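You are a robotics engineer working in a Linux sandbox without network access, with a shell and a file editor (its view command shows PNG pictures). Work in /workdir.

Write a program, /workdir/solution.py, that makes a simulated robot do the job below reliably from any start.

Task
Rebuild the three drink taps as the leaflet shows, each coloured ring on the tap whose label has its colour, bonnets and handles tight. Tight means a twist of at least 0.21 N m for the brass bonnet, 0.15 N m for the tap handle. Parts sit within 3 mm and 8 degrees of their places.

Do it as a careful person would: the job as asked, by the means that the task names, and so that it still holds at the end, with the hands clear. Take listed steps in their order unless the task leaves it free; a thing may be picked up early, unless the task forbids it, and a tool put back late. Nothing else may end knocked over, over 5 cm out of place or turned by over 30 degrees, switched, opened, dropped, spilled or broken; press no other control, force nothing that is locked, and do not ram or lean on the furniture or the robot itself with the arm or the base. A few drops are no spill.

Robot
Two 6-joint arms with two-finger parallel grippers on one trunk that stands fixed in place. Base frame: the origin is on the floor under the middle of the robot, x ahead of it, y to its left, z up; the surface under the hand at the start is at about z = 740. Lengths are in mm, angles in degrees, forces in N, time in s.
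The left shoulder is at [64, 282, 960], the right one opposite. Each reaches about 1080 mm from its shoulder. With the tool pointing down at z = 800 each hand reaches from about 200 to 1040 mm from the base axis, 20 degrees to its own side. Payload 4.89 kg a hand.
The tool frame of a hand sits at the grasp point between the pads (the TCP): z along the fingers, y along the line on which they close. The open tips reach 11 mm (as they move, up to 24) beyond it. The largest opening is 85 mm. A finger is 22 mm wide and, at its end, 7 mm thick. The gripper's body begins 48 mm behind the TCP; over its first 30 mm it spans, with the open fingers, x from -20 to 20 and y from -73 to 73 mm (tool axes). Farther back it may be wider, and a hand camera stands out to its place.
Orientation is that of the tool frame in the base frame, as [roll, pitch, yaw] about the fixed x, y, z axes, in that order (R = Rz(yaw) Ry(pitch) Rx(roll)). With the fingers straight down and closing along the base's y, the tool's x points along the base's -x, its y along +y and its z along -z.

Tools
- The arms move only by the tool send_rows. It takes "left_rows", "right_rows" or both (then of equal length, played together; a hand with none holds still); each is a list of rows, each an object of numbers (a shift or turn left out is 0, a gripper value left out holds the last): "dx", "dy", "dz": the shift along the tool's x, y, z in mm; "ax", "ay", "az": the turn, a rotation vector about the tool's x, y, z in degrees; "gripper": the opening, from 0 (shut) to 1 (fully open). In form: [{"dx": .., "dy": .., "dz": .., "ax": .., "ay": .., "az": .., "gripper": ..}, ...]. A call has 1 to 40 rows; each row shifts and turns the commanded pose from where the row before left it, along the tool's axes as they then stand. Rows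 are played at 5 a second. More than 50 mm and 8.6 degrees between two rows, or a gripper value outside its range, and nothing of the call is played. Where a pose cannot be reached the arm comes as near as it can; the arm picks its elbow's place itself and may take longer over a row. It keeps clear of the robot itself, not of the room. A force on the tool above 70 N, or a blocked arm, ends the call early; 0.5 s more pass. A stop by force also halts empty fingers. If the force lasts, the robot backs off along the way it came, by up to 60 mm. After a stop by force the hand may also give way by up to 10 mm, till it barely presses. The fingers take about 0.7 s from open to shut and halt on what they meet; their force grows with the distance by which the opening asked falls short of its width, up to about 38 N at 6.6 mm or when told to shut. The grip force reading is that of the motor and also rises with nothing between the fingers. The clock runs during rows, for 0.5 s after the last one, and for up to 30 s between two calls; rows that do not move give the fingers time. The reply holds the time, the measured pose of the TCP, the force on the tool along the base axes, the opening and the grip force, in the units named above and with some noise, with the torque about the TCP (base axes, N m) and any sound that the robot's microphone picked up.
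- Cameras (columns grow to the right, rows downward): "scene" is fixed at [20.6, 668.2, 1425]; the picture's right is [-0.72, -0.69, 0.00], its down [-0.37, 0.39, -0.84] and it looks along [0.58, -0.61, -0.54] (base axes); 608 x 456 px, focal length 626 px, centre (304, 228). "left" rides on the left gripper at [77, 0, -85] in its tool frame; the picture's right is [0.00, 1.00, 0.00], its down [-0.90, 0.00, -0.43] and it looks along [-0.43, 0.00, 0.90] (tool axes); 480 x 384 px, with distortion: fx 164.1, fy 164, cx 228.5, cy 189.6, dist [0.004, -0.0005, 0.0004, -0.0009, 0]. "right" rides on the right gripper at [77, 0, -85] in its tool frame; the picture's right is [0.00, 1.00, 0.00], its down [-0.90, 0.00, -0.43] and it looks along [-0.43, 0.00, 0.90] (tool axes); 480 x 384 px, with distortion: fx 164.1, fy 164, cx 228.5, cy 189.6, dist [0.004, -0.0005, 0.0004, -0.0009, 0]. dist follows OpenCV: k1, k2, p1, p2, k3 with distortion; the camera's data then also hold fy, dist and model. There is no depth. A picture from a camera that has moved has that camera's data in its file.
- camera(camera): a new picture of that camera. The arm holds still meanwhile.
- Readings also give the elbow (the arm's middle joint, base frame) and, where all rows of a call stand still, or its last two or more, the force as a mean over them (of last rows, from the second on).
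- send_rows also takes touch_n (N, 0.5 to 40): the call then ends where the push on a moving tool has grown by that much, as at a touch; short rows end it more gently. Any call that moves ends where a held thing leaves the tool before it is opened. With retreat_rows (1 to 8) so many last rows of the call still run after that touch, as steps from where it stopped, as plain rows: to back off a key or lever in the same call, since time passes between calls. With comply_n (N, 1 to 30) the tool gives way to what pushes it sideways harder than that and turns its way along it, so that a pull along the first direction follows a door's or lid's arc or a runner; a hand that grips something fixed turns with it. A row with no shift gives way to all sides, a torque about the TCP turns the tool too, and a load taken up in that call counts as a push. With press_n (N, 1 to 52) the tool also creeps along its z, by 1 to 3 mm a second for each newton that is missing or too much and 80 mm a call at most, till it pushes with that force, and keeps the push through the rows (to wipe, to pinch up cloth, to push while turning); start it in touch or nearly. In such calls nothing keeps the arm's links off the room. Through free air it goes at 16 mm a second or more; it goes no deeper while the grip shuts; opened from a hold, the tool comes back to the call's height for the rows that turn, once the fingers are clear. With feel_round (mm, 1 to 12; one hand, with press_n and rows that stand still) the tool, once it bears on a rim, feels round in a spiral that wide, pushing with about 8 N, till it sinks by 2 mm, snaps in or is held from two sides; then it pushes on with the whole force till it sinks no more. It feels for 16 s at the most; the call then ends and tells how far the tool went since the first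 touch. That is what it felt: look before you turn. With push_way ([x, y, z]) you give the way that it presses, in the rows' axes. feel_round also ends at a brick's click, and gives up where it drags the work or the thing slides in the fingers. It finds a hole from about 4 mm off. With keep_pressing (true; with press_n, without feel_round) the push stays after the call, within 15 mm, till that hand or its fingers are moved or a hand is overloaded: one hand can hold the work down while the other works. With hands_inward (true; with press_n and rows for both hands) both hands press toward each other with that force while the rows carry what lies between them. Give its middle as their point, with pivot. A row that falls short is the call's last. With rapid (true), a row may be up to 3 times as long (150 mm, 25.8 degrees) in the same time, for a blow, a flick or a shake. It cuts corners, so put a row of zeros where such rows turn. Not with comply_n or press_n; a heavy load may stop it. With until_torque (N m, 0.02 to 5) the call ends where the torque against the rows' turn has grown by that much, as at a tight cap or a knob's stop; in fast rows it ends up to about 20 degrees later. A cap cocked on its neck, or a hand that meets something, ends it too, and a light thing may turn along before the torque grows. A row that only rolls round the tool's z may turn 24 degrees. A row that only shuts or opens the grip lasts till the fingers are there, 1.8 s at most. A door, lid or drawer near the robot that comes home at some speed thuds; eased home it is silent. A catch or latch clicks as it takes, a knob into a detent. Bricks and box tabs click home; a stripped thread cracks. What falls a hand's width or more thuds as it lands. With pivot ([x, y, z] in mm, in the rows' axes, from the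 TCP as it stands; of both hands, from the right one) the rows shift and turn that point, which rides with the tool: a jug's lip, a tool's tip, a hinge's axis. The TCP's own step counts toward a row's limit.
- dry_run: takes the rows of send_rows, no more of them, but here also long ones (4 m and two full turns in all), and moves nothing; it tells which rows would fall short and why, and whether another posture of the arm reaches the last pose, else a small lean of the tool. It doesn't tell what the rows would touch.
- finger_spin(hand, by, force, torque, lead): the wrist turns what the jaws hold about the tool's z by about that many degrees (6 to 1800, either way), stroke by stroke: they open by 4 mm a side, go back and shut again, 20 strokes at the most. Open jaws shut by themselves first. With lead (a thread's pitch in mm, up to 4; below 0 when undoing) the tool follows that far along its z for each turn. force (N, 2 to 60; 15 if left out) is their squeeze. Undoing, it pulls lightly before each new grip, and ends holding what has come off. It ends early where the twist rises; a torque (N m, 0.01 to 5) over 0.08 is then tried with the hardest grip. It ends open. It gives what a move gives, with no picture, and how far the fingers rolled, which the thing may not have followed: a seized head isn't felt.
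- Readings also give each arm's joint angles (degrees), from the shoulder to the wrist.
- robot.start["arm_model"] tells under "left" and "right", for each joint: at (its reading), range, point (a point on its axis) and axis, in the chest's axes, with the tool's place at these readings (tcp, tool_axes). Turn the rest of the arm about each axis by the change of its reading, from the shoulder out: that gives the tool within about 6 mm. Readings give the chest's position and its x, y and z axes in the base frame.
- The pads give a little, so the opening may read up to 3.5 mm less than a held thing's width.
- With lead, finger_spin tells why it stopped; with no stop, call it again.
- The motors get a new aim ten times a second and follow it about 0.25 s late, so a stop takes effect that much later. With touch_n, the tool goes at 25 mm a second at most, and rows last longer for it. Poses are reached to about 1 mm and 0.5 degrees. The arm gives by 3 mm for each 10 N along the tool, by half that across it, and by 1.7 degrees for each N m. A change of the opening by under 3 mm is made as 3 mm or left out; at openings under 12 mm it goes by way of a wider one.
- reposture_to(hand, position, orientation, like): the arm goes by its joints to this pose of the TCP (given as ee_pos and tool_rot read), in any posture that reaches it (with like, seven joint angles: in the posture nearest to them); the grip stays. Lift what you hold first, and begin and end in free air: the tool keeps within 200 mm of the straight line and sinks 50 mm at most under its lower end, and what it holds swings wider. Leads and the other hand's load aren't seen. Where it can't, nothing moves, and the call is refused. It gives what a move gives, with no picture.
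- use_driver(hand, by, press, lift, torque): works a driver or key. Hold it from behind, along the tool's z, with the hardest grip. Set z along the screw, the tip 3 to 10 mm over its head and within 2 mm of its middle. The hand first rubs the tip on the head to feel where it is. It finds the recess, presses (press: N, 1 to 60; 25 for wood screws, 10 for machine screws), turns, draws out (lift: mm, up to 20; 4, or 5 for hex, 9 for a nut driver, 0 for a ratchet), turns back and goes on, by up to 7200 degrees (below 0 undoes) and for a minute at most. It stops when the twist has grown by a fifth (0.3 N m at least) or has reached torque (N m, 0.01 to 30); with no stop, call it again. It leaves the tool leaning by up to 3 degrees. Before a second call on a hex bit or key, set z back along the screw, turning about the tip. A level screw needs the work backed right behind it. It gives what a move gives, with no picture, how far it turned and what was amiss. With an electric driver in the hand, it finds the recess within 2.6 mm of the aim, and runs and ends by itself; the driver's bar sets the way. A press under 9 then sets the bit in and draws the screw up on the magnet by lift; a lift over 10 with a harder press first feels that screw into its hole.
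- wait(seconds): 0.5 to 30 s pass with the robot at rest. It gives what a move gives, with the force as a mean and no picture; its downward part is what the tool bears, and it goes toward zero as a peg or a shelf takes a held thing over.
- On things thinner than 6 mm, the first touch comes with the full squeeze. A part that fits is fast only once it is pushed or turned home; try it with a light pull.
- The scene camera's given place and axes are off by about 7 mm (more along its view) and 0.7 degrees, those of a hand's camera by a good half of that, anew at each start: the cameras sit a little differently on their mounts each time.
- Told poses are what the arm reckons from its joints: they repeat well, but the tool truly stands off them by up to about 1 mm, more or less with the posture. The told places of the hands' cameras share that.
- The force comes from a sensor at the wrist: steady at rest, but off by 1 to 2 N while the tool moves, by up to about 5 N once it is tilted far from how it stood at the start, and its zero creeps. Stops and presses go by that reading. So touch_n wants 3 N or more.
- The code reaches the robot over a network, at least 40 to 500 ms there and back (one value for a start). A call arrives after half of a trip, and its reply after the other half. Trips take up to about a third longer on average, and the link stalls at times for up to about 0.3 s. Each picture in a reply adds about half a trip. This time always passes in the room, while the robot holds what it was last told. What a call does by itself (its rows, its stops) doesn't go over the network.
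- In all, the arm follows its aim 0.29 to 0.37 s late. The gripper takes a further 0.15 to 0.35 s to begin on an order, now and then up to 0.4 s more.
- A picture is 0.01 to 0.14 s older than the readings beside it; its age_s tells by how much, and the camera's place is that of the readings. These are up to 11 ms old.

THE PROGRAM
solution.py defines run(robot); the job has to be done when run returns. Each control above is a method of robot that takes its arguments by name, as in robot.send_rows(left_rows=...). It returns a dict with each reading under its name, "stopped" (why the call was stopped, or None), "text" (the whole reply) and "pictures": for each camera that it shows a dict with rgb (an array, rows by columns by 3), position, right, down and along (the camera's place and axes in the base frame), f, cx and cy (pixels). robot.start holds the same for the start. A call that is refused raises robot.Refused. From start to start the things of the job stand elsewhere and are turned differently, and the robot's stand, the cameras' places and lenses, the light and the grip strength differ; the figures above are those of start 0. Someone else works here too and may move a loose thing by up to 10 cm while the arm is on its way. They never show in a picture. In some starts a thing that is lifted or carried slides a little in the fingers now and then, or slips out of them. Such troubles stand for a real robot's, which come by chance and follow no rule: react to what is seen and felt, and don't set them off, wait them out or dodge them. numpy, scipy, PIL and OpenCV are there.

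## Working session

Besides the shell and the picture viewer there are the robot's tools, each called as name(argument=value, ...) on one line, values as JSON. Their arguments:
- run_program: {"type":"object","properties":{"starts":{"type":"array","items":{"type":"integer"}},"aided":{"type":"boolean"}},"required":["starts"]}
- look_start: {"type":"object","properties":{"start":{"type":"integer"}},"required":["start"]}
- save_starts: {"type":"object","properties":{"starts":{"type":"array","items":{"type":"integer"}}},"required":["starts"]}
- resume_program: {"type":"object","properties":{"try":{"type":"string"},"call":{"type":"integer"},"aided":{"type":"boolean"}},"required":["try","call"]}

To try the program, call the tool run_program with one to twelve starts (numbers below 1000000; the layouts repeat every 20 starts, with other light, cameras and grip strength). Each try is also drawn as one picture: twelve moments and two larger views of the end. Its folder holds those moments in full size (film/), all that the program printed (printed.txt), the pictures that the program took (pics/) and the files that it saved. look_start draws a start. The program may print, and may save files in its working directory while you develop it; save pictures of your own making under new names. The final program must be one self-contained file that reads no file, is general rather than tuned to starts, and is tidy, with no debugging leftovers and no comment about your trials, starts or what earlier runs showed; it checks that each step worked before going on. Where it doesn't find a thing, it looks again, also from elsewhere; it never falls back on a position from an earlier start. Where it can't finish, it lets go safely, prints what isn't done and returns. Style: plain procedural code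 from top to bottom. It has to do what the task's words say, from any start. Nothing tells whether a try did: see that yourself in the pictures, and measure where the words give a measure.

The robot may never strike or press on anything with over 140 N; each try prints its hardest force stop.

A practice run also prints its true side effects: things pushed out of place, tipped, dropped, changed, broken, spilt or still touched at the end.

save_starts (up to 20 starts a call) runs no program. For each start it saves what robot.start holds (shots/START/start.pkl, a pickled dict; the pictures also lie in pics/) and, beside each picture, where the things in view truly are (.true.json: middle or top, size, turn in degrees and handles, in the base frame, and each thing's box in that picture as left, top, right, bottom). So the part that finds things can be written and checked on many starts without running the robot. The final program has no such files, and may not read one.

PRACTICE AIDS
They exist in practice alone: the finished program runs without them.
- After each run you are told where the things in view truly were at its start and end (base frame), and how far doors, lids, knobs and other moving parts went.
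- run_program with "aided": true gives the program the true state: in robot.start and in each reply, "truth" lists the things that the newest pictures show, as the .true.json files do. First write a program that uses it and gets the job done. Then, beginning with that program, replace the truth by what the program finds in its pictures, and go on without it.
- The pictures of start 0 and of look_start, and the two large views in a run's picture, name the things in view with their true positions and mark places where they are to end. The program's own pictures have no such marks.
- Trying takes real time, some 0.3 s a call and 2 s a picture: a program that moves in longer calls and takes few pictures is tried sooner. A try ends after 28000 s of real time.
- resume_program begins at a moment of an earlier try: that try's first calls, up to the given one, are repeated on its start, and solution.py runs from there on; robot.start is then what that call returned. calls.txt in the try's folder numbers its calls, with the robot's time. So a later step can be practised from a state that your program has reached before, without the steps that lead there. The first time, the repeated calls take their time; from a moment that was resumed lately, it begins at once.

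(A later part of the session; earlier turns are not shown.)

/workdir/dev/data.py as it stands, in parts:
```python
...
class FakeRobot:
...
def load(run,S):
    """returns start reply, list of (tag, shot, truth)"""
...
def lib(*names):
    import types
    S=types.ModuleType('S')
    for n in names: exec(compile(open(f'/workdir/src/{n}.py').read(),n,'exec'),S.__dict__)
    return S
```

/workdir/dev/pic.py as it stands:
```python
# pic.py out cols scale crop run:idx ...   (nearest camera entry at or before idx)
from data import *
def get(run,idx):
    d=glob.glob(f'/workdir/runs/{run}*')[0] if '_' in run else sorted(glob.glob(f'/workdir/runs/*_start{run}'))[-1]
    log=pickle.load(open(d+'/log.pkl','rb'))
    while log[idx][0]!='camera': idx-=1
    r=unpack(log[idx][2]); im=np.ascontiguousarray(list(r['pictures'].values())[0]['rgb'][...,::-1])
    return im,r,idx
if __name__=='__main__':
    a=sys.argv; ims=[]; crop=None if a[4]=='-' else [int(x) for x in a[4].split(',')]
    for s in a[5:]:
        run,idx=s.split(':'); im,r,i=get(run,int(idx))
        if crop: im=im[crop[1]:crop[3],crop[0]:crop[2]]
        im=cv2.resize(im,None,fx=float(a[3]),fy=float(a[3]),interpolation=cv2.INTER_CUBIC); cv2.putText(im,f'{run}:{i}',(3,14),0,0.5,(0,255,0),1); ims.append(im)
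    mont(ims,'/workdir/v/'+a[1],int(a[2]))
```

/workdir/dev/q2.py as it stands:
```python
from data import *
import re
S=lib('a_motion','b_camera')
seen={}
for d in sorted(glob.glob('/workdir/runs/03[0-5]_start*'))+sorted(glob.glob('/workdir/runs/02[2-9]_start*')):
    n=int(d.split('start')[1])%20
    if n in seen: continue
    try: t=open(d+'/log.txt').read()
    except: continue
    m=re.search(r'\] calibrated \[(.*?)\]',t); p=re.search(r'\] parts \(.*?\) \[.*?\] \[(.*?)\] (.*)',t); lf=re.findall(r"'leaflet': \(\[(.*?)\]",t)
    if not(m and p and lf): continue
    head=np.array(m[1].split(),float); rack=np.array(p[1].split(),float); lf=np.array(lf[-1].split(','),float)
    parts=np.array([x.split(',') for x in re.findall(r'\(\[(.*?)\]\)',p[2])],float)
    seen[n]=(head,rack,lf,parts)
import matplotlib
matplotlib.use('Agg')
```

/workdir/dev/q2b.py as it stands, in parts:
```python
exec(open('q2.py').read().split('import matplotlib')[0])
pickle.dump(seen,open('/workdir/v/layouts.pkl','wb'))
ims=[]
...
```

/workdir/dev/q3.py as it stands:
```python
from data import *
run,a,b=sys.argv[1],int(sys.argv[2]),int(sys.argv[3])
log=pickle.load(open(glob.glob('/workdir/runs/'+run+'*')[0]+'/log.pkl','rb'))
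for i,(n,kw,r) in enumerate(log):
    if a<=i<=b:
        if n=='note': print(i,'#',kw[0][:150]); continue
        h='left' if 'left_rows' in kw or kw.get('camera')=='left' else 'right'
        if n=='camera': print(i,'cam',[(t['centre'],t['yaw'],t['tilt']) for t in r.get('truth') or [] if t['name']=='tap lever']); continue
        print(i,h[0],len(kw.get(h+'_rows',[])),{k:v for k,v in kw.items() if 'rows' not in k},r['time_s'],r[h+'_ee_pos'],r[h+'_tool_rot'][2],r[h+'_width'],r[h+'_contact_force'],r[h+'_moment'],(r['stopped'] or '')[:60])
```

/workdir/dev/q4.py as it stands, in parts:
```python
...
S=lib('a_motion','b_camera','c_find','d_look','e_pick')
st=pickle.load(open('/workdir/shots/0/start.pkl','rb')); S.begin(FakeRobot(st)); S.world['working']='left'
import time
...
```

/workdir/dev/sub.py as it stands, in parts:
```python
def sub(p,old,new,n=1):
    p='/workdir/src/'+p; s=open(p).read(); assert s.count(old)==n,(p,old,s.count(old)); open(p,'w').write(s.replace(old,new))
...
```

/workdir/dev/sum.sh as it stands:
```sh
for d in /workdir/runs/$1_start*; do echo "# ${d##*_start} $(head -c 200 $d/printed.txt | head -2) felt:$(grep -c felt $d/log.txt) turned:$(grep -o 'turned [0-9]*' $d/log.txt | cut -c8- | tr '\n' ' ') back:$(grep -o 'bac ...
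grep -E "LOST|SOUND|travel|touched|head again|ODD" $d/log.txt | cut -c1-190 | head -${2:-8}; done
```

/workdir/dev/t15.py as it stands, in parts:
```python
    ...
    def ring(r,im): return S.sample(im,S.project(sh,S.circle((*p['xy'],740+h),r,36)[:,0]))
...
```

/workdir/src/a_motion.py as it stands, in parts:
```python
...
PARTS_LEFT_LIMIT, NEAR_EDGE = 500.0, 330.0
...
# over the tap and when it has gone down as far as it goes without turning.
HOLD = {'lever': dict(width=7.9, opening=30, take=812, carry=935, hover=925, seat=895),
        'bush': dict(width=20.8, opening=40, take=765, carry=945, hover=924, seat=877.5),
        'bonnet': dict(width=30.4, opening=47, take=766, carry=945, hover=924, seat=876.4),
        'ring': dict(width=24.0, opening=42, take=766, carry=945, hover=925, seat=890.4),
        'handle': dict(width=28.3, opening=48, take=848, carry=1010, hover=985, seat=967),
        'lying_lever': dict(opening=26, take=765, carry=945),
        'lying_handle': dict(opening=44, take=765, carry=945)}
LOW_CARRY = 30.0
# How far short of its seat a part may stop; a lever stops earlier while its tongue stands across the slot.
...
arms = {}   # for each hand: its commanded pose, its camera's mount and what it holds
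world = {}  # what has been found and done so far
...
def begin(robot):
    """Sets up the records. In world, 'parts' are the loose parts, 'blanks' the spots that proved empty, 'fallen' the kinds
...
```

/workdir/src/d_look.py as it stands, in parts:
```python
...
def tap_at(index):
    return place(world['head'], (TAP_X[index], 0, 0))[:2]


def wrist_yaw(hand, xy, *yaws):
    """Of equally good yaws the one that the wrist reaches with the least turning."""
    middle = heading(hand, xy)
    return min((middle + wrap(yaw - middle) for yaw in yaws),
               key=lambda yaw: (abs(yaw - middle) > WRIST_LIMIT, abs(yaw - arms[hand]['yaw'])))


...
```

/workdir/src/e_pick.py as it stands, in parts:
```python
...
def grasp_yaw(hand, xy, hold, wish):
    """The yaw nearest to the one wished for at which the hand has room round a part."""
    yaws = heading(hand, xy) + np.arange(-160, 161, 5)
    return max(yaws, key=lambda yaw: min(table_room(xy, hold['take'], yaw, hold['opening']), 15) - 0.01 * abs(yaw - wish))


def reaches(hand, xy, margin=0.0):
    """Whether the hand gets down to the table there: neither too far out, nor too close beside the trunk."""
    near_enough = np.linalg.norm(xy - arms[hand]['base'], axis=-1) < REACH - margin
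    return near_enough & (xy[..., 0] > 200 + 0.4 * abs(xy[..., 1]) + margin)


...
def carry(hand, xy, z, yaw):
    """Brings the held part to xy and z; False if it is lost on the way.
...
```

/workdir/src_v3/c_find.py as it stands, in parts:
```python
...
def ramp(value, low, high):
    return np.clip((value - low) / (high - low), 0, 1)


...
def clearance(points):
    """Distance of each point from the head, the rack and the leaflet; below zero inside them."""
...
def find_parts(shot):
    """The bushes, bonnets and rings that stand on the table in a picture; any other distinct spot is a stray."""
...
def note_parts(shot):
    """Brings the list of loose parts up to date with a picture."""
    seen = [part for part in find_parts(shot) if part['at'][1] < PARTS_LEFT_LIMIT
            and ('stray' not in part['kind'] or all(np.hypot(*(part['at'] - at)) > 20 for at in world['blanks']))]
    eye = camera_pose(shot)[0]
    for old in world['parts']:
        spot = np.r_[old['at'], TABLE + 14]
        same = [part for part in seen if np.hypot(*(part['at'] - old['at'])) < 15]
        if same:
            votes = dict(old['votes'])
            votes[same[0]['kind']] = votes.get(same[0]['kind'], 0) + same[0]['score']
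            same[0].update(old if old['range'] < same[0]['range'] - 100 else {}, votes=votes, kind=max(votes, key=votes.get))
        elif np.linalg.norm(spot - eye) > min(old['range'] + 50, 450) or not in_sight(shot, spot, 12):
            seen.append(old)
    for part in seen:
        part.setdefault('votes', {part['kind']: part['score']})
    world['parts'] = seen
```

run_program(starts=[420,421,423,424,425,428,430,432,433,434])

```text
start 420: the program ran to its end; ended at 963 s after 547 calls; force stops 0; side effects: none; picture: runs/042_start420/film.png
truly, at the start (base frame, mm): tap head middle [653.0, 103.0, 796.0], turned -86.0 degrees; tap lever middle [584.0, 330.0, 777.0], turned -81.0 degrees; nylon bush middle [580.0, -323.0, 744.0], turned -110.0 degrees; blue ring middle [441.0, 145.0, 747.0], turned 56.0 degrees; tap lever middle [643.0, 340.0, 777.0], turned -81.0 degrees; nylon bush middle [714.0, -236.0, 744.0], turned 24.0 degrees; red ring middle [688.0, -85.0, 747.0], turned -43.0 degrees; tap lever middle [703.0, 349.0, 777.0], turned -81.0 degrees; nylon bush middle [530.0, 78.0, 744.0], turned -54.0 degrees; yellow ring middle [598.0, -109.0, 747.0], turned 36.0 degrees; brass bonnet middle [529.0, -66.0, 750.0], turned -173.0 degrees; tap handle middle [575.0, 389.0, 810.0], turned 99.0 degrees; brass bonnet middle [720.0, -292.0, 750.0], turned 48.0 degrees; tap handle middle [634.0, 399.0, 810.0], turned 99.0 degrees; brass bonnet middle [542.0, -137.0, 750.0], turned -3.0 degrees; tap handle middle [693.0, 409.0, 810.0], turned 99.0 degrees
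truly, at the end (base frame, mm): tap head middle [652.0, 103.0, 796.0], turned -86.0 degrees; blue ring middle [626.0, 191.0, 872.0], turned 59.0 degrees; red ring middle [631.0, 102.0, 872.0], turned -126.0 degrees; yellow ring middle [637.0, 12.0, 872.0], turned 35.0 degrees; brass bonnet middle [626.0, 191.0, 854.0], turned -176.0 degrees; tap handle middle [626.0, 191.0, 925.0], turned -30.0 degrees; brass bonnet middle [638.0, 12.0, 854.0], turned 45.0 degrees; tap handle middle [632.0, 101.0, 925.0], turned -31.0 degrees; brass bonnet middle [632.0, 101.0, 854.0], turned -6.0 degrees; tap handle middle [638.0, 12.0, 925.0], turned -37.0 degrees; catch cup middle [515.0, 660.0, 769.0], turned -90.0 degrees; thumb nut middle [515.0, 740.0, 747.0], turned 90.0 degrees; drying rack middle [639.0, 369.0, 758.0], turned -81.0 degrees

start 421: the program ran to its end; ended at 502 s after 277 calls; force stops 0; side effects: none; picture: runs/042_start421/film.png
truly, at the start (base frame, mm): tap head middle [584.0, 62.0, 796.0], turned -13.0 degrees; tap lever middle [675.0, 244.0, 777.0], turned -74.0 degrees; nylon bush middle [823.0, 7.0, 744.0], turned 172.0 degrees; blue ring middle [594.0, -376.0, 747.0], turned -20.0 degrees; tap lever middle [732.0, 261.0, 777.0], turned -74.0 degrees; nylon bush middle [771.0, -279.0, 744.0], turned 47.0 degrees; red ring middle [557.0, -227.0, 747.0], turned -128.0 degrees; tap lever middle [790.0, 278.0, 777.0], turned -74.0 degrees; nylon bush middle [717.0, -239.0, 744.0], turned 24.0 degrees; yellow ring middle [584.0, -110.0, 747.0], turned 57.0 degrees; brass bonnet middle [501.0, -303.0, 750.0], turned -174.0 degrees; tap handle middle [658.0, 302.0, 810.0], turned 106.0 degrees; brass bonnet middle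 [721.0, -102.0, 750.0], turned 36.0 degrees; tap handle middle [716.0, 319.0, 810.0], turned 106.0 degrees; brass bonnet middle [805.0, -87.0, 750.0], turned 65.0 degrees; tap handle middle [773.0, 335.0, 810.0], turned 106.0 degrees
truly, at the end (base frame, mm): tap head middle [584.0, 62.0, 796.0], turned -13.0 degrees; tap lever middle [492.0, 62.0, 861.0], turned 169.0 degrees; nylon bush middle [591.0, -33.0, 751.0], turned -154.0 degrees; blue ring middle [594.0, -376.0, 747.0], turned -20.0 degrees; tap lever middle [579.0, 42.0, 861.0], turned 167.0 degrees; nylon bush middle [580.0, 42.0, 856.0], turned 34.0 degrees; red ring middle [557.0, -227.0, 747.0], turned -128.0 degrees; tap lever middle [667.0, 22.0, 861.0], turned 167.0 degrees; nylon bush middle [492.0, 63.0, 856.0], turned 25.0 degrees; yellow ring middle [584.0, -110.0, 747.0], turned 57.0 degrees; brass bonnet middle [501.0, -303.0, 750.0], turned -174.0 degrees; tap handle middle [658.0, 302.0, 810.0], turned 106.0 degrees; brass bonnet middle [721.0, -102.0, 750.0], turned 36.0 degrees; tap handle middle [716.0, 319.0, 810.0], turned 106.0 degrees; brass bonnet middle [805.0, -87.0, 750.0], turned 65.0 degrees; tap handle middle [773.0, 335.0, 810.0], turned 106.0 degrees
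Traceback (most recent call last):
  File "solution.py", line 1354, in run
    mount(kind_of(shape, world['labels'][index]), index)
    ~~~~~^^^^^^^^^^^^^^^^^^^^^^^^^^^^^^^^^^^^^^^^^^^^^^^
  File "solution.py", line 1313, in mount
    fetch_part(kind)
    ~~~~~~~~~~^^^^^^
  File "solution.py", line 1031, in fetch_part
    part = stand_up(part)
  File "solution.py", line 1015, in stand_up
    approach(hand, kind, at, yaw)
    ~~~~~~~~^^^^^^^^^^^^^^^^^^^^^
  File "solution.py", line 844, in approach
    raise RuntimeError('the hand has no room round the %s' % kind)
RuntimeError: the hand has no room round the bush
Stopped: the hand has no room round the bush. Not done: bush on tap 3, bonnet on tap 1, bonnet on tap 2, bonnet on tap 3, ring on tap 1, ring on tap 2, ring on tap 3, handle on tap 1, handle on tap 2, handle on tap 3.

start 423: the program ran to its end; ended at 1228 s after 597 calls; force stops 0; side effects: none; picture: runs/042_start423/film.png
truly, at the start (base frame, mm): tap head middle [493.0, -49.0, 796.0], turned -175.0 degrees; tap lever middle [624.0, 250.0, 777.0], turned -73.0 degrees; nylon bush middle [674.0, 39.0, 744.0], turned 163.0 degrees; blue ring middle [640.0, -284.0, 747.0], turned 84.0 degrees; tap lever middle [681.0, 267.0, 777.0], turned -73.0 degrees; nylon bush middle [724.0, -2.0, 744.0], turned -68.0 degrees; red ring middle [567.0, -284.0, 747.0], turned -140.0 degrees; tap lever middle [739.0, 285.0, 777.0], turned -73.0 degrees; nylon bush middle [713.0, -178.0, 744.0], turned 52.0 degrees; yellow ring middle [690.0, -282.0, 747.0], turned 123.0 degrees; brass bonnet middle [600.0, -208.0, 750.0], turned -104.0 degrees; tap handle middle [607.0, 307.0, 810.0], turned 107.0 degrees; brass bonnet middle [652.0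, -349.0, 750.0], turned -94.0 degrees; tap handle middle [664.0, 325.0, 810.0], turned 107.0 degrees; brass bonnet middle [465.0, -325.0, 750.0], turned 21.0 degrees; tap handle middle [721.0, 342.0, 810.0], turned 107.0 degrees
truly, at the end (base frame, mm): tap head middle [493.0, -49.0, 796.0], turned -174.0 degrees; blue ring middle [580.0, -20.0, 872.0], turned 165.0 degrees; red ring middle [491.0, -29.0, 872.0], turned 122.0 degrees; yellow ring middle [401.0, -37.0, 872.0], turned 124.0 degrees; brass bonnet middle [580.0, -20.0, 854.0], turned -61.0 degrees; tap handle middle [580.0, -20.0, 925.0], turned -118.0 degrees; brass bonnet middle [401.0, -37.0, 854.0], turned -106.0 degrees; tap handle middle [491.0, -29.0, 925.0], turned -121.0 degrees; brass bonnet middle [491.0, -29.0, 854.0], turned 6.0 degrees; tap handle middle [402.0, -37.0, 925.0], turned -124.0 degrees

start 424: the program ran to its end; ended at 1184 s after 625 calls; force stops 0; side effects: none; picture: runs/042_start424/film.png
truly, at the start (base frame, mm): tap head middle [591.0, 26.0, 796.0], turned 79.0 degrees; tap lever middle [479.0, 277.0, 777.0], turned -112.0 degrees; nylon bush middle [447.0, 123.0, 744.0], turned -179.0 degrees; blue ring middle [639.0, -165.0, 747.0], turned 17.0 degrees; tap lever middle [534.0, 254.0, 777.0], turned -112.0 degrees; nylon bush middle [584.0, -257.0, 744.0], turned 81.0 degrees; red ring middle [431.0, -109.0, 747.0], turned -113.0 degrees; tap lever middle [590.0, 232.0, 777.0], turned -112.0 degrees; nylon bush middle [799.0, 73.0, 744.0], turned 88.0 degrees; yellow ring middle [701.0, -167.0, 747.0], turned 2.0 degrees; brass bonnet middle [360.0, -143.0, 750.0], turned 81.0 degrees; tap handle middle [502.0, 333.0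, 810.0], turned 68.0 degrees; brass bonnet middle [519.0, -229.0, 750.0], turned 150.0 degrees; tap handle middle [557.0, 310.0, 810.0], turned 68.0 degrees; brass bonnet middle [522.0, -287.0, 750.0], turned 151.0 degrees; tap handle middle [613.0, 287.0, 810.0], turned 68.0 degrees
truly, at the end (base frame, mm): tap head middle [592.0, 27.0, 796.0], turned 79.0 degrees; blue ring middle [595.0, -65.0, 872.0], turned -45.0 degrees; red ring middle [612.0, 23.0, 872.0], turned 79.0 degrees; yellow ring middle [629.0, 111.0, 872.0], turned 5.0 degrees; brass bonnet middle [595.0, -66.0, 854.0], turned 80.0 degrees; tap handle middle [595.0, -66.0, 925.0], turned 147.0 degrees; brass bonnet middle [629.0, 111.0, 854.0], turned 156.0 degrees; tap handle middle [612.0, 22.0, 925.0], turned 127.0 degrees; brass bonnet middle [612.0, 23.0, 854.0], turned 167.0 degrees; tap handle middle [629.0, 111.0, 925.0], turned 133.0 degrees; catch cup middle [515.0, 610.0, 769.0], turned -90.0 degrees; thumb nut middle [515.0, 690.0, 747.0], turned 90.0 degrees; grind collar middle [595.0, 655.0, 755.0], turned 90.0 degrees; drying rack middle [546.0, 282.0, 758.0], turned -112.0 degrees

start 425: the program ran to its end; ended at 995 s after 528 calls; force stops 0; side effects: none; picture: runs/042_start425/film.png
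truly, at the start (base frame, mm): tap head middle [594.0, 61.0, 796.0], turned -92.0 degrees; tap lever middle [600.0, 312.0, 777.0], turned -88.0 degrees; nylon bush middle [374.0, 6.0, 744.0], turned -81.0 degrees; blue ring middle [394.0, -68.0, 747.0], turned 84.0 degrees; tap lever middle [660.0, 314.0, 777.0], turned -88.0 degrees; nylon bush middle [530.0, -136.0, 744.0], turned 149.0 degrees; red ring middle [620.0, -192.0, 747.0], turned 149.0 degrees; tap lever middle [720.0, 315.0, 777.0], turned -88.0 degrees; nylon bush middle [742.0, -15.0, 744.0], turned 49.0 degrees; yellow ring middle [727.0, -386.0, 747.0], turned 100.0 degrees; brass bonnet middle [384.0, -301.0, 750.0], turned 53.0 degrees; tap handle middle [598.0, 372.0, 810.0], turned 92.0 degrees; brass bonnet middle [441.0, 17.0, 750.0], turned -97.0 degrees; tap handle middle [658.0, 374.0, 810.0], turned 92.0 degrees; brass bonnet middle [722.0, -283.0, 750.0], turned -159.0 degrees; tap handle middle [718.0, 375.0, 810.0], turned 92.0 degrees
truly, at the end (base frame, mm): tap head middle [594.0, 61.0, 796.0], turned -92.0 degrees; blue ring middle [577.0, 152.0, 872.0], turned 91.0 degrees; red ring middle [573.0, 62.0, 872.0], turned 157.0 degrees; yellow ring middle [571.0, -28.0, 872.0], turned 107.0 degrees; brass bonnet middle [574.0, 62.0, 854.0], turned 54.0 degrees; tap handle middle [577.0, 152.0, 925.0], turned -47.0 degrees; brass bonnet middle [577.0, 152.0, 854.0], turned -96.0 degrees; tap handle middle [573.0, 62.0, 925.0], turned -50.0 degrees; brass bonnet middle [571.0, -28.0, 854.0], turned -154.0 degrees; tap handle middle [571.0, -28.0, 925.0], turned -38.0 degrees

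start 428: the program ran to its end; ended at 973 s after 541 calls; force stops 0; side effects: none; picture: runs/042_start428/film.png
truly, at the start (base frame, mm): tap head middle [531.0, 35.0, 796.0], turned 12.0 degrees; tap lever middle [530.0, 274.0, 777.0], turned -115.0 degrees; nylon bush middle [715.0, -246.0, 744.0], turned -43.0 degrees; blue ring middle [533.0, -114.0, 747.0], turned 23.0 degrees; tap lever middle [585.0, 248.0, 777.0], turned -115.0 degrees; nylon bush middle [634.0, -253.0, 744.0], turned -90.0 degrees; red ring middle [641.0, -116.0, 747.0], turned -79.0 degrees; tap lever middle [639.0, 223.0, 777.0], turned -115.0 degrees; nylon bush middle [581.0, -153.0, 744.0], turned 118.0 degrees; yellow ring middle [613.0, -207.0, 747.0], turned -42.0 degrees; brass bonnet middle [488.0, -309.0, 750.0], turned -121.0 degrees; tap handle middle [556.0, 328.0, 810.0], turned 65.0 degrees; brass bonnet middle [650.0, -423.0, 750.0], turned 155.0 degrees; tap handle middle [610.0, 303.0, 810.0], turned 65.0 degrees; brass bonnet middle [434.0, -192.0, 750.0], turned 27.0 degrees; tap handle middle [664.0, 277.0, 810.0], turned 65.0 degrees
truly, at the end (base frame, mm): tap head middle [530.0, 36.0, 796.0], turned 12.0 degrees; blue ring middle [446.0, -3.0, 872.0], turned 23.0 degrees; red ring middle [535.0, 16.0, 872.0], turned -71.0 degrees; yellow ring middle [623.0, 35.0, 872.0], turned -40.0 degrees; brass bonnet middle [534.0, 16.0, 854.0], turned -122.0 degrees; tap handle middle [446.0, -3.0, 925.0], turned 74.0 degrees; brass bonnet middle [622.0, 35.0, 854.0], turned 136.0 degrees; tap handle middle [534.0, 16.0, 925.0], turned 60.0 degrees; brass bonnet middle [446.0, -3.0, 854.0], turned 20.0 degrees; tap handle middle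 [623.0, 35.0, 925.0], turned 65.0 degrees; catch cup middle [515.0, 560.0, 769.0], turned -90.0 degrees

start 430: the program ran to its end; ended at 1010 s after 526 calls; force stops 0; side effects: none; picture: runs/042_start430/film.png
truly, at the start (base frame, mm): tap head middle [670.0, 90.0, 796.0], turned -90.0 degrees; tap lever middle [664.0, 285.0, 777.0], turned -86.0 degrees; nylon bush middle [677.0, -97.0, 744.0], turned 70.0 degrees; blue ring middle [602.0, -319.0, 747.0], turned 172.0 degrees; tap lever middle [724.0, 289.0, 777.0], turned -86.0 degrees; nylon bush middle [795.0, 187.0, 744.0], turned -19.0 degrees; red ring middle [545.0, -92.0, 747.0], turned 33.0 degrees; tap lever middle [784.0, 293.0, 777.0], turned -86.0 degrees; nylon bush middle [476.0, 33.0, 744.0], turned -161.0 degrees; yellow ring middle [450.0, 80.0, 747.0], turned -107.0 degrees; brass bonnet middle [538.0, -293.0, 750.0], turned 75.0 degrees; tap handle middle [660.0, 345.0, 810.0], turned 94.0 degrees; brass bonnet middle [561.0, -205.0, 750.0], turned 61.0 degrees; tap handle middle [720.0, 349.0, 810.0], turned 94.0 degrees; brass bonnet middle [720.0, -190.0, 750.0], turned -93.0 degrees; tap handle middle [780.0, 353.0, 810.0], turned 94.0 degrees
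truly, at the end (base frame, mm): tap head middle [671.0, 90.0, 796.0], turned -90.0 degrees; blue ring middle [650.0, 180.0, 872.0], turned 171.0 degrees; red ring middle [650.0, 90.0, 872.0], turned 34.0 degrees; tap lever middle [651.0, 0.0, 861.0], turned -96.0 degrees; yellow ring middle [651.0, 0.0, 872.0], turned -107.0 degrees; brass bonnet middle [651.0, 90.0, 854.0], turned 67.0 degrees; tap handle middle [650.0, 180.0, 925.0], turned -38.0 degrees; brass bonnet middle [650.0, 180.0, 854.0], turned 59.0 degrees; tap handle middle [651.0, 90.0, 925.0], turned -30.0 degrees; brass bonnet middle [651.0, 0.0, 854.0], turned -100.0 degrees; tap handle middle [651.0, 0.0, 925.0], turned -41.0 degrees; catch cup middle [565.0, 660.0, 769.0], turned -90.0 degrees

start 432: the program ran to its end; ended at 1009 s after 548 calls; force stops 0; side effects: none; picture: runs/042_start432/film.png
truly, at the start (base frame, mm): tap head middle [516.0, 8.0, 796.0], turned 168.0 degrees; tap lever middle [606.0, 255.0, 777.0], turned -56.0 degrees; nylon bush middle [716.0, -103.0, 744.0], turned 148.0 degrees; blue ring middle [394.0, -269.0, 747.0], turned 23.0 degrees; tap lever middle [656.0, 289.0, 777.0], turned -56.0 degrees; nylon bush middle [445.0, -223.0, 744.0], turned 57.0 degrees; red ring middle [736.0, -38.0, 747.0], turned -167.0 degrees; tap lever middle [705.0, 323.0, 777.0], turned -56.0 degrees; nylon bush middle [708.0, 129.0, 744.0], turned 96.0 degrees; yellow ring middle [663.0, -195.0, 747.0], turned 162.0 degrees; brass bonnet middle [602.0, -220.0, 750.0], turned -174.0 degrees; tap handle middle [572.0, 305.0, 810.0], turned 124.0 degrees; brass bonnet middle [671.0, -286.0, 750.0], turned -140.0 degrees; tap handle middle [622.0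, 339.0, 810.0], turned 124.0 degrees; brass bonnet middle [468.0, -291.0, 750.0], turned -88.0 degrees; tap handle middle [672.0, 373.0, 810.0], turned 124.0 degrees
truly, at the end (base frame, mm): tap head middle [517.0, 7.0, 796.0], turned 167.0 degrees; blue ring middle [610.0, 6.0, 872.0], turned 24.0 degrees; red ring middle [522.0, 26.0, 872.0], turned -172.0 degrees; yellow ring middle [434.0, 47.0, 872.0], turned 160.0 degrees; brass bonnet middle [522.0, 26.0, 854.0], turned 178.0 degrees; tap handle middle [610.0, 6.0, 925.0], turned -142.0 degrees; brass bonnet middle [434.0, 47.0, 854.0], turned -164.0 degrees; tap handle middle [522.0, 26.0, 925.0], turned -143.0 degrees; brass bonnet middle [610.0, 5.0, 854.0], turned -101.0 degrees; tap handle middle [434.0, 47.0, 925.0], turned -140.0 degrees

start 433: the program ran to its end; ended at 268 s after 180 calls; force stops 0; side effects: none; picture: runs/042_start433/film.png
truly, at the start (base frame, mm): tap head middle [768.0, 44.0, 796.0], turned -87.0 degrees; tap lever middle [612.0, 252.0, 777.0], turned -71.0 degrees; nylon bush middle [631.0, -1.0, 744.0], turned -14.0 degrees; blue ring middle [699.0, -175.0, 747.0], turned 66.0 degrees; tap lever middle [669.0, 271.0, 777.0], turned -71.0 degrees; nylon bush middle [497.0, -57.0, 744.0], turned 16.0 degrees; red ring middle [475.0, -168.0, 747.0], turned -68.0 degrees; tap lever middle [726.0, 291.0, 777.0], turned -71.0 degrees; nylon bush middle [829.0, -283.0, 744.0], turned 96.0 degrees; yellow ring middle [643.0, -348.0, 747.0], turned 175.0 degrees; brass bonnet middle [679.0, -296.0, 750.0], turned 66.0 degrees; tap handle middle [593.0, 309.0, 810.0], turned 109.0 degrees; brass bonnet middle [776.0, -180.0, 750.0], turned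 -144.0 degrees; tap handle middle [649.0, 328.0, 810.0], turned 109.0 degrees; brass bonnet middle [753.0, -286.0, 750.0], turned 166.0 degrees; tap handle middle [706.0, 347.0, 810.0], turned 109.0 degrees
truly, at the end (base frame, mm): tap head middle [768.0, 44.0, 796.0], turned -87.0 degrees; tap lever middle [743.0, 132.0, 861.0], turned -87.0 degrees; nylon bush middle [748.0, 43.0, 856.0], turned 14.0 degrees; blue ring middle [699.0, -175.0, 747.0], turned 66.0 degrees; tap lever middle [748.0, 43.0, 861.0], turned -87.0 degrees; nylon bush middle [743.0, 132.0, 856.0], turned 14.0 degrees; red ring middle [475.0, -168.0, 747.0], turned -68.0 degrees; tap lever middle [753.0, -46.0, 861.0], turned -87.0 degrees; nylon bush middle [829.0, -283.0, 744.0], turned 96.0 degrees; yellow ring middle [643.0, -348.0, 747.0], turned 175.0 degrees; brass bonnet middle [679.0, -296.0, 750.0], turned 66.0 degrees; tap handle middle [593.0, 309.0, 810.0], turned 109.0 degrees; brass bonnet middle [776.0, -180.0, 750.0], turned -144.0 degrees; tap handle middle [649.0, 328.0, 810.0], turned 109.0 degrees; brass bonnet middle [753.0, -286.0, 750.0], turned 166.0 degrees; tap handle middle [706.0, 347.0, 810.0], turned 109.0 degrees
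Traceback (most recent call last):
  File "solution.py", line 1354, in run
    mount(kind_of(shape, world['labels'][index]), index)
    ~~~~~^^^^^^^^^^^^^^^^^^^^^^^^^^^^^^^^^^^^^^^^^^^^^^^
  File "solution.py", line 1313, in mount
    fetch_part(kind)
    ~~~~~~~~~~^^^^^^
  File "solution.py", line 1028, in fetch_part
    search(kind)
    ~~~~~~^^^^^^
  File "solution.py", line 829, in search
    note_parts(look(hand, (x - abs(turn), y), VIEW_Z, yaw + turn))
    ~~~~~~~~~~^^^^^^^^^^^^^^^^^^^^^^^^^^^^^^^^^^^^^^^^^^^^^^^^^^^^
  File "solution.py", line 584, in note_parts
    part.setdefault('votes', {part['kind']: part['score']})
                                            ~~~~^^^^^^^^^
KeyError: 'score'
Stopped: 'score'. Not done: bush on tap 3, bonnet on tap 1, bonnet on tap 2, bonnet on tap 3, ring on tap 1, ring on tap 2, ring on tap 3, handle on tap 1, handle on tap 2, handle on tap 3.

start 434: the program ran to its end; ended at 1022 s after 514 calls; force stops 0; side effects: none; picture: runs/042_start434/film.png
truly, at the start (base frame, mm): tap head middle [578.0, 32.0, 796.0], turned -4.0 degrees; tap lever middle [537.0, 235.0, 777.0], turned -70.0 degrees; nylon bush middle [407.0, -164.0, 744.0], turned -129.0 degrees; blue ring middle [467.0, -245.0, 747.0], turned -113.0 degrees; tap lever middle [593.0, 256.0, 777.0], turned -70.0 degrees; nylon bush middle [701.0, -304.0, 744.0], turned -87.0 degrees; red ring middle [659.0, -297.0, 747.0], turned -121.0 degrees; tap lever middle [649.0, 277.0, 777.0], turned -70.0 degrees; nylon bush middle [559.0, -231.0, 744.0], turned 127.0 degrees; yellow ring middle [470.0, -308.0, 747.0], turned 90.0 degrees; brass bonnet middle [632.0, -109.0, 750.0], turned 52.0 degrees; tap handle middle [516.0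, 292.0, 810.0], turned 110.0 degrees; brass bonnet middle [552.0, -178.0, 750.0], turned -49.0 degrees; tap handle middle [572.0, 312.0, 810.0], turned 110.0 degrees; brass bonnet middle [682.0, -171.0, 750.0], turned 113.0 degrees; tap handle middle [629.0, 333.0, 810.0], turned 110.0 degrees
truly, at the end (base frame, mm): tap head middle [578.0, 32.0, 796.0], turned -4.0 degrees; blue ring middle [487.0, 19.0, 872.0], turned -113.0 degrees; red ring middle [576.0, 12.0, 872.0], turned -115.0 degrees; yellow ring middle [666.0, 5.0, 872.0], turned 91.0 degrees; brass bonnet middle [486.0, 19.0, 854.0], turned 42.0 degrees; tap handle middle [487.0, 19.0, 925.0], turned 54.0 degrees; brass bonnet middle [576.0, 12.0, 854.0], turned -48.0 degrees; tap handle middle [576.0, 12.0, 925.0], turned 53.0 degrees; brass bonnet middle [666.0, 5.0, 854.0], turned 107.0 degrees; tap handle middle [666.0, 5.0, 925.0], turned 51.0 degrees
```

```bash
cd /workdir && sh dev/sum.sh 042
```

```text
# 420  felt:1 turned:1102 1099 1159 1485 1484 1488  back:-0.01 -0.14 -0.2 
# 421 Traceback (most recent call last):
  File "solution.py", line 1354, in run felt:1 turned: back:
[102|116|163s] ODD top 917.2 True
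[145|176|239s] ODD width bush 0.0
[163|200|272s] SOUND heard thud
[163|201|274s] travel stopped stopped in row 8 (left hand): the held thing left the tool; the commanded pose is now the measured one [ 636.6 -113.9  945.1]
[163|202|274s] LOST bush [ 636.6 -113.9  945.1] 0.0
[173|215|294s] ODD stray bush [ 716.75 -239.  ] 776 ('bush', ([ 716.21, -238.79]), None)
[189|239|322s] ODD stray bush [ 640. -145.] 776 ('bush', ([ 640.48, -144.96]), None)
[213|276|373s] ODD stray bush [ 771.25 -279.  ] 776 ('bush', ([ 770.47, -278.59]), None)
# 423  felt:2 turned:1166 1124 1111 1483 1485 1486  back:-0.14 -0.17 -0.21 
# 424  felt:6 turned:1097 1108 1123 1481 1482 1488  back:-0.02 -0.2 -0.21 
[244|325|382s] travel stopped stopped in row 8 (left hand): the held thing left the tool; the commanded pose is now the measured one [ 387.8 -169.7  795.8]
[244|326|382s] LOST bonnet [ 387.8 -169.7  795.8] 0.0
[254|339|400s] ODD stray bonnet [ 383.   -169.25] 776 ('bonnet', ([ 382.7 , -169.79]), None)
[300|405|504s] ODD stray bonnet [ 599.5  -246.25] 777 ('bonnet', ([ 598.99, -246.15]), None)
[327|450|566s] ODD put back
[339|466|591s] ODD stray bonnet [455. 145.] 775 ('bonnet', ([453.82, 145.47]), None)
[363|506|647s] ODD put back
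[375|522|672s] ODD stray bonnet [455. 145.] 776 ('bonnet', ([453.24, 146.33]), None)
# 425  felt:3 turned:1106 1130 1093 1490 1490 1477  back:-0.03 -0.02 -0.04 
[137|163|207s] ODD top 916.3 True
[360|494|638s] ODD stray stray [ 727.5 -375. ] 776 ('yellow ring', ([ 726.93, -385.39]), None)
# 428  felt:1 turned:1135 1111 1124 1480 1490 1484  back:-0.19 -0.04 -0.19 
# 430  felt:1 turned:1107 1146 1093 1487 1479 1488  back:-0.2 -0.27 -0.22 
# 432  felt:2 turned:1101 1117 1158 1486 1488 1485  back:-0.2 -0.18 -0.21 
[120|140|170s] ODD top 916.6 True
# 433 Traceback (most recent call last):
  File "solution.py", line 1354, in run felt:0 turned: back:
[175|222|256s] ODD stray stray [ 745. -280.] 796 ('bonnet', ([ 753.89, -286.26]), None)
# 434  felt:2 turned:1097 1114 1099 1483 1483 1482  back:-0.26 -0.01 -0.12 
```

```bash
cd /workdir && f() { sed -E 's/^\[[0-9]+\|([0-9]+)\|[0-9]+s\]/\1/; s/[][()]//g; s/ +/ /g; s/\.0,/,/g; s/stopped in row/row/; s/left hand: //' | cut -c1-${1:-120}; }; echo 421; sed -n '/== bush 0/,$p' runs/042_start421/log.txt | grep -vE "head [0-9]|room|down|glide|in hand" | f 110 | head -70; echo 433; grep -E "parts" runs/042_start433/log.txt | f 330
```

```text
421
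164 == bush 0
171 take right bush 822.75 6.75 0. 0.29 75 0.97 0.96 blue
176 ODD width bush 0.0
189 take left bush 828.75 58. 1.25 1.33 79 0.98 0.94 blue
194 way 240, 72, 90, -140, -90, -140, -90, 0.0
200 SOUND heard thud
201 travel stopped row 8 the held thing left the tool; the commanded pose is now the measured one 636.6 -113.9
202 LOST bush 636.6 -113.9 945.1 0.0
208 == bush 0
214 plan white 20.2 1.01 0.99 323
215 ODD stray bush 716.75 -239. 776 'bush', 716.21, -238.79, None
216 shade bush -0.008 0.0 0.03
222 take right bush 716.21 -238.79 -0.06 -0.17 79 0.95 0.96 blue
227 way 195, -245, 100, -170.0
238 plan white 19.7 1.04 0.99 316
239 ODD stray bush 640. -145. 776 'bush', 640.48, -144.96, None
240 shade bush 0.0 0.0 0.0
247 take left bush 640.48 -144.96 1.17 0.07 75 0.98 0.9 blue
252 way 102, -169, -90, -140, -90, 0.0
266 lowered -0.09 -0.32 0.1 0.2, -0.5, 0.3 row 17 the force
269 == bush 1
275 plan white 20.1 1.01 0.98 321
276 ODD stray bush 771.25 -279. 776 'bush', 770.47, -278.59, None
277 shade bush -0.009 0.0 0.03
283 take right bush 770.47 -278.59 -0.01 -0.41 76 0.96 0.96 blue
288 way 257, -272, 100, -170.0
299 plan white 20.3 1.0 0.99 324
300 ODD stray bush 640. -145. 776 'bush', 639.84, -144.5 , None
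301 shade bush 0.0 0.0 0.01
308 take left bush 639.84 -144.5 1.37 0.24 75 0.98 0.98 blue
313 way 101, -169, 0, -140, 0, 0.0
327 lowered 0.42 0.34 39.6 0, -0.8, 0.7 row 4 the force 
329 felt 3 -0.58 -0.86 0.5 0.3, -1.2, 1.0 row 5 it sank and bears again, or is
332 == bush 2
337 ODD stray stray 642.5 397.5 776 None
360 plan white 18.6 1.25 0.48 287
361 ODD stray bush 591.75 -34.5 776 'bush', 591.2 , -32.93, 178.93550040048302
365 END
433
53 parts 'blue', 'red', 'yellow' 659.51 299.42 288.77 'bush', 497., -58., 'red ring', 475., -169., 'bush', 630., -2., 'yellow ring', 642., -348., 'bonnet', 678., -296., 'stray', 745., -280.
```

```bash
cd /workdir && f() { sed -E 's/^\[[0-9]+\|([0-9]+)\|[0-9]+s\]/\1/; s/[][()]//g; s/ +/ /g; s/\.0,/,/g; s/stopped in row/row/; s/left hand: //' | cut -c1-${1:-120}; }; echo 424; awk -F'|' '$2>=400 && $2<=560' runs/042_start424/log.txt | grep -vE "room|down|glide|way|stroke|curve" | f 90 | head -50; echo felt; for d in runs/042_*; do awk -v s=${d##*start} '/== /{k=$3" "$4" "$5} /felt/{print s, k, prev; print "      ", $0} /lowered/{prev=$0}' $d/log.txt | sed -E 's/\[[0-9]+\|[0-9]+\|[0-9]+s\]//; s/[][()]//g; s/ +/ /g; s/stopped.*//' | paste - - ; done | grep -v ^424 | cut -c1-130
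```

```text
424
404 plan yellow 33.1 1.02 0.9 874
405 ODD stray bonnet 599.5 -246.25 777 'bonnet', 598.99, -246.15, None
406 shade bonnet 0.004 0.01 0.01
413 take left bonnet 598.99 -246.15 0.75 -0.49 -192 0.9 0.71 yellow
430 head 2 0.97 0.57 0.09
431 in hand 0.09 0.17 -6.53 1.32
434 lowered 0.44 -0.5 12.2 0.4, -0.1, 0.2 row 13 the force
436 felt 3 -0.36 -0.4 9.5 0.4, -0.1, 1.2 row 5 it sank and bears again, or is
438 lowered -0.36 -0.4 9.5 0.4, 0.3, 0.5 row 3 the force 
440 felt 4 -0.56 -0.4 9.5 1.4, 0.7, 0.7 row 5 it sank and bears again, or is
443 lowered -0.16 -0.1 9.8 -0.1, 0.1, 0.5 row 4 the force 
445 felt 6 -0.46 -1. 9.5 -0.4, 1.3, 0.9 row 5 it sank and bears again, or is
448 lowered -0.06 -0.4 9.5 -0.5, -0.3, 1.0 row 4 the force 
450 ODD put back
459 == bonnet 2
465 plan yellow 33.3 1.02 0.65 884
466 ODD stray bonnet 455. 145. 775 'bonnet', 453.82, 145.47, None
467 shade bonnet 0.094 0.09 -0.02
474 take left bonnet 453.82 145.47 0.57 0.19 -54 0.94 0.81 yellow
486 head 2 0.95 0.68 0.34
487 in hand -0.13 0.21 -1.36 0.87
490 lowered -0.04 -0.53 22.8 0, 0.2, -0.9 row 10 the force
492 felt 3 -1.84 -0.73 9.4 0.6, -0.4, 0.8 row 5 it sank and bears again, or is
494 lowered -1.84 -0.73 9.4 0.5, -0.3, 0.9 row 3 the force 
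496 felt 4 -2.04 -0.83 9.2 0.8, 0.7, 0.9 row 5 it sank and bears again, or is
499 lowered -1.34 -0.63 9.4 -1.3, -2.1, 0.7 row 4 the force 
501 felt 6 -1.24 -0.63 9.4 -0.8, 0.7, 1.1 row 5 it sank and bears again, or is
504 lowered 0.16 -0.23 10.4 -0.6, -0.1, 1.1 row 4 the force 
506 ODD put back
515 == bonnet 2
521 plan yellow 33.5 1.01 0.62 889
522 ODD stray bonnet 455. 145. 776 'bonnet', 453.24, 146.33, None
523 shade bonnet 0.09 0.09 -0.02
530 take left bonnet 453.24 146.33 0.7 0.18 -59 0.93 0.81 yellow
542 head 2 0.95 0.25 -0.24
543 in hand 0.73 0.71 -0. 0.03
546 lowered 0.56 -0.73 -0.5 -0.4, 0.3, 1.1 row 17 the force
felt
420 blue ring 0 lowered 0.34 0.04 14.8 -0.7, 0.0, 0.4 	 felt 3 0.44 -0.06 0.3 -0.2, 0.3, 0.5 
421 bush 1 lowered 0.42 0.34 39.6 0.0, -0.8, 0.7 	 felt 3 -0.58 -0.86 0.5 0.3, -1.2, 1.0 
423 bonnet 1 lowered 0.92 -0.65 25.9 0.1, 0.2, 1.4 	 felt 3 -1.88 -1.05 9.7 0.6, -0.6, 1.0 
423 handle 1 lowered 0.17 -0.17 9.3 0.1, -0.3, 0.9 	 felt 3 1.87 -0.17 0.8 -0.2, -0.6, 1.3 
425 bush 2 lowered -0.09 0.23 40. -0.2, 0.2, 1.7 	 felt 3 -0.99 -0.57 0.2 -0.7, -0.1, 1.6 
425 blue ring 0 lowered 0.79 -0.43 25.8 0.3, 0.1, -0.5 	 felt 3 -0.51 -1.43 0.2 0.5, 0.7, 1.2 
425 handle 2 lowered -0.17 0.56 7.6 0.1, 0.6, -0.4 	 felt 3 1.53 -0.74 -0.2 0.4, 2.9, 5.7 
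428 handle 0 lowered 0.19 -0.39 9.4 0.4, -1.0, 0.2 	 felt 3 -2.01 -2.89 0.6 -0.1, -0.8, 0.8 
430 yellow ring 2 lowered -0.05 -0.42 26.1 -0.2, -0.4, 0.2 	 felt 3 -1.35 0.28 0.3 1.6, 0.2, 0.5 
432 blue ring 0 lowered 0.16 -0.07 27. -0.2, 0.0, -0.6 	 felt 3 1.66 1.33 0.2 -1.0, -0.2, -0.2 
432 red ring 1 lowered 0.72 0.3 25.8 0.4, -1.1, -0.5 	 felt 3 -0.28 1.8 0.1 0.4, -0.9, -0.5 
434 bush 1 lowered 0.21 -0.1 39.3 0.0, 0.0, 0.9 	 felt 3 1.11 0.2 0.2 -0.1, 0.3, 1.5 
434 red ring 1 lowered -0.6 -0.51 26.7 0.6, 0.7, -0.1 	 felt 3 1.1 -1.51 0.4 -0.4, 0.2, 0.6 
```

```bash
cd /workdir && f() { sed -E 's/^\[[0-9]+\|([0-9]+)\|[0-9]+s\]/\1/; s/[][()]//g; s/ +/ /g; s/\.0,/,/g; s/stopped.*//' | cut -c1-${1:-120}; }; for s in 421 425 432; do grep -B1 "ODD top" runs/042_start$s/log.txt | f | paste - -; done; echo; sed -n '/== bonnet 1/,/== bonnet 2/p' runs/042_start423/log.txt | grep -E "in hand|lowered|felt|stroke" | f | head -8; echo; grep -h "in hand" runs/042*/log.txt | awk '{print $4}' | sort -n | head -12 | tr '\n' ' '; cd dev; python pic.py t1.png 5 2.2 150,130,310,290 042_start424:429 042_start424:485 042_start424:541 042_start424:464 042_start424:473; python q3.py 042_start424 414 429 | cut -c1-150
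```

```text
111 lowered 0.13 0.23 12.3 -1.7, 0, -1.8 	116 ODD top 917.2 True
158 lowered -0.3 0.81 6.7 -0.2, -0.3, 1.2 	163 ODD top 916.3 True
135 lowered 0.46 0.34 9. 0.1, 0.1, -0.6 	140 ODD top 916.6 True

358 in hand 0.77 0.58 0.14 -0.04
361 lowered 0.92 -0.65 25.9 0.1, 0.2, 1.4 
363 felt 3 -1.88 -1.05 9.7 0.6, -0.6, 1.0 
365 lowered -0.68 -0.05 -0.2 0.1, -0.1, 1.2 
367 stroke 5 -0.79 0.19 875.5 -194 0, -0.4, 3.1 
372 stroke 15 -0.39 -0.01 869.1 -196 0.4, -0.9, 0.5 
377 stroke 15 -0.49 -0.11 866.7 -195 0.2, -1.3, 3.1 
382 stroke 15 -0.29 -0.01 864. -180 -0.9, 0.7, 0.2 

-0.13 0.09 0.36 0.37 0.37 0.37 0.38 0.38 0.38 0.39 0.39 0.39 414 l 4 {} 518.5 [597.8, -246.5, 786.2] -12.4 47.6 [0.0, -0.1, 0.9] [0.03, -0.02, 0.02] 
415 l 5 {'touch_n': 6} 520.2 [598.8, -247.1, 766.1] -12.4 47.6 [0.1, 0.2, 0.5] [-0.02, -0.01, 0.02] 
416 # down 0.10000000000002274
417 l 1 {} 522.2 [598.8, -247.1, 766.1] -12.4 30.8 [-0.1, 0.1, 0.4] [-0.06, -0.03, 0.01] 
418 # way [[-267.0, -37.0], [-230.0, 185.0], [90.0, 185.0], [90.0, 0.0]]
419 # glide 60 0
420 l 2 {} 523.4 [598.4, -246.9, 795.9] -12.4 30.8 [0.3, -0.2, -0.7] [0.04, 0.05, 0.0] 
421 l 10 {} 526.1 [387.3, -169.2, 796.3] -11.9 30.8 [0.5, 0.7, -0.5] [-0.09, 0.04, 0.01] 
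422 # glide 60 0
423 l 13 {} 529.4 [447.0, 145.4, 795.3] -11.4 30.8 [0.0, -0.2, -0.7] [0.05, 0.0, 0.01] 
424 # glide 5 172
425 l 1 {} 530.5 [459.2, 142.9, 795.1] -11.4 30.8 [-0.5, -0.2, -0.5] [0.02, -0.08, 0.0] 
426 l 4 {} 532.0 [459.0, 143.0, 944.8] -11.4 30.8 [0.0, 0.2, -1.2] [-0.01, -0.01, 0.01] 
427 l 4 {} 533.5 [628.8, 110.6, 944.5] -6.7 30.8 [-0.7, -0.3, -0.3] [0.04, -0.12, 0.01] 
428 l 4 {} 535.0 [628.7, 110.8, 923.0] -6.7 30.8 [0.1, 0.2, -0.3] [-0.01, 0.02, 0.01] 
429 cam []
```

View /workdir/v/t1.png

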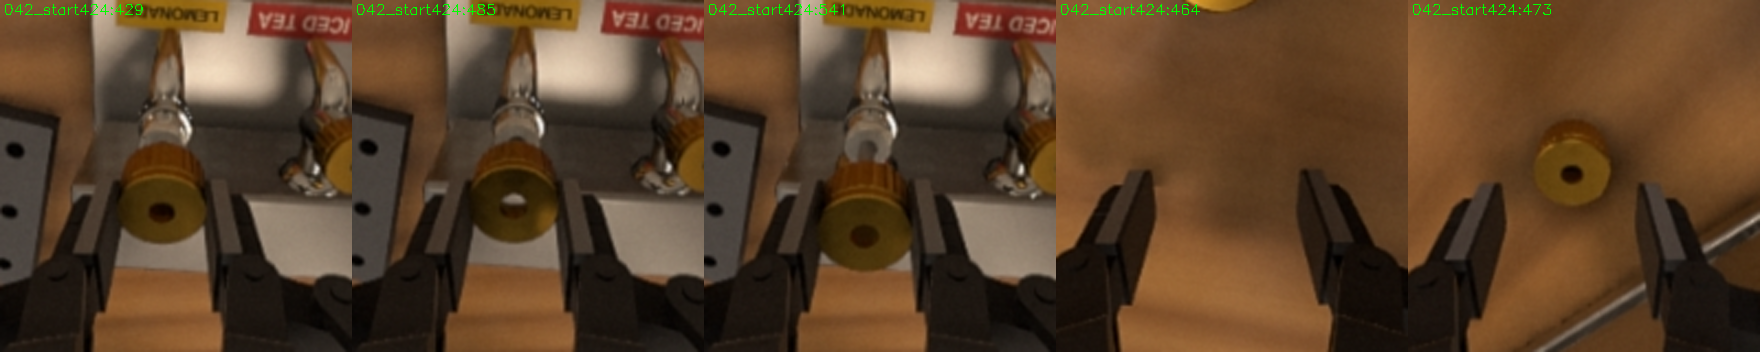

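```bash
cd /workdir/dev && python - <<'E'
from sub import *
sub('c_find.py',"""    seen = [part for part in find_parts(shot) if part['at'][1] < PARTS_LEFT_LIMIT
            and ('stray' not in part['kind'] or all(np.hypot(*(part['at'] - at)) > 20 for at in world['blanks']))]
""","""    seen = [dict(part, votes={part['kind']: part['score']}) for part in find_parts(shot) if part['at'][1] < PARTS_LEFT_LIMIT
            and (part['kind'] != 'stray' or all(np.hypot(*(part['at'] - at)) > 20 for at in world['blanks']))]
    kept = []
""")
sub('c_find.py',"""            seen.append(old)
    for part in seen:
        part.setdefault('votes', {part['kind']: part['score']})
    world['parts'] = seen
""","""            kept.append(old)
    world['parts'] = seen + kept
""")
sub('a_motion.py',"take=812, carry=935, hover=925","take=812, carry=945, hover=940")
sub('a_motion.py',"LOW_CARRY = 30.0","LOW_CARRY = 34.0")
E
cat > q5.py <<'E'
from data import *
import re
seen=pickle.load(open('/workdir/v/layouts.pkl','rb'))
exec(open('q2.py').read().split('import matplotlib')[0])
def trial(ramp_to,margin,weight,ring):
    S=lib('a_motion','b_camera','c_find','d_look')
    src=open('/workdir/src/e_pick.py').read()
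    src=re.sub(r'1 \+ \d+ \* ramp\(clearance\(spots\), \d+, 0\)',f'1 + {weight} * ramp(clearance(spots), {ramp_to}, 0)',src)
    src=re.sub(r'room >= min\(\d+,',f'room >= min({margin},',src)
    exec(src,S.__dict__)
    S.ROUND_HEAD=[(x,y,740) for x in (-ring[0],*S.TAP_X,ring[0]) for y in ring[1:]]
    st=pickle.load(open('/workdir/shots/0/start.pkl','rb')); S.begin(FakeRobot(st)); S.world['working']='left'; S.log=lambda *a:0; S.holding=lambda h:True
    tot=np.zeros(4); arm=S.arms['left']
    def move(hand,p,yaw=None,**k):
        p=np.array(p,float); sp=np.linspace(arm['p'],p,50); L=np.linalg.norm(p-arm['p']); high=sp[:,2]>830; sp[:,2]=740; c=S.clearance(sp)
        tot[:]+=L*np.array([1,(~high).mean(),(high&(c>=20)).mean(),(high&(c<20)).mean()]); arm['p']=p; arm['yaw']=arm['yaw'] if yaw is None else yaw
    S.move=move
    for n in seen:
        head,rack,lf,parts=seen[n]; S.world.update(head=head,rack=rack,leaflet=lf,parts=[])
        for i,p in enumerate(parts):
            if not S.reaches('left',p) or S.clearance((*p,745))<15: continue
            arm['yaw']=head[2]+90; y=S.grasp_yaw('left',p,S.HOLD['ring'],S.wrist_yaw('left',p,head[2]+90))
            arm.update(p=np.r_[p,766.],yaw=y,held='red ring',width=26); S.carry('left',S.tap_at(i%3),925,S.wrist_yaw('left',S.tap_at(i%3),head[2]+90)); tot[0]+=0; cnt[0]+=1
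    return (tot/cnt[0]).round()
for a in [(70,20,0,(230,-140,185)),(70,20,6,(230,-140,185)),(70,10,6,(230,-140,185)),(90,10,6,(230,-140,185)),(90,10,4,(230,-140,185)),(70,10,4,(220,-130,175)),(70,10,6,(220,-130,175)),(70,10,10,(220,-130,175)),(60,10,6,(215,-120,170))]:
    cnt=[0]; r=trial(*a); print(a,'total low highopen highover',r,'risk',round(0.03*r[1]+0.2*r[2]+0.7*r[3],1))
E
python q5.py
```

```text
(70, 20, 0, (230, -140, 185)) total low highopen highover [483. 183. 148. 152.] risk 141.5
(70, 20, 6, (230, -140, 185)) total low highopen highover [549. 287. 143. 120.] risk 121.2
(70, 10, 6, (230, -140, 185)) total low highopen highover [549. 298.  50. 201.] risk 159.6
(90, 10, 6, (230, -140, 185)) total low highopen highover [520. 270.  43. 207.] risk 161.6
(90, 10, 4, (230, -140, 185)) total low highopen highover [512. 261.  42. 209.] risk 162.5
(70, 10, 4, (220, -130, 175)) total low highopen highover [524. 277.  41. 205.] risk 160.0
(70, 10, 6, (220, -130, 175)) total low highopen highover [542. 291.  50. 200.] risk 158.7
(70, 10, 10, (220, -130, 175)) total low highopen highover [548. 299.  49. 200.] risk 158.8
(60, 10, 6, (215, -120, 170)) total low highopen highover [533. 284.  49. 200.] risk 158.3
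```

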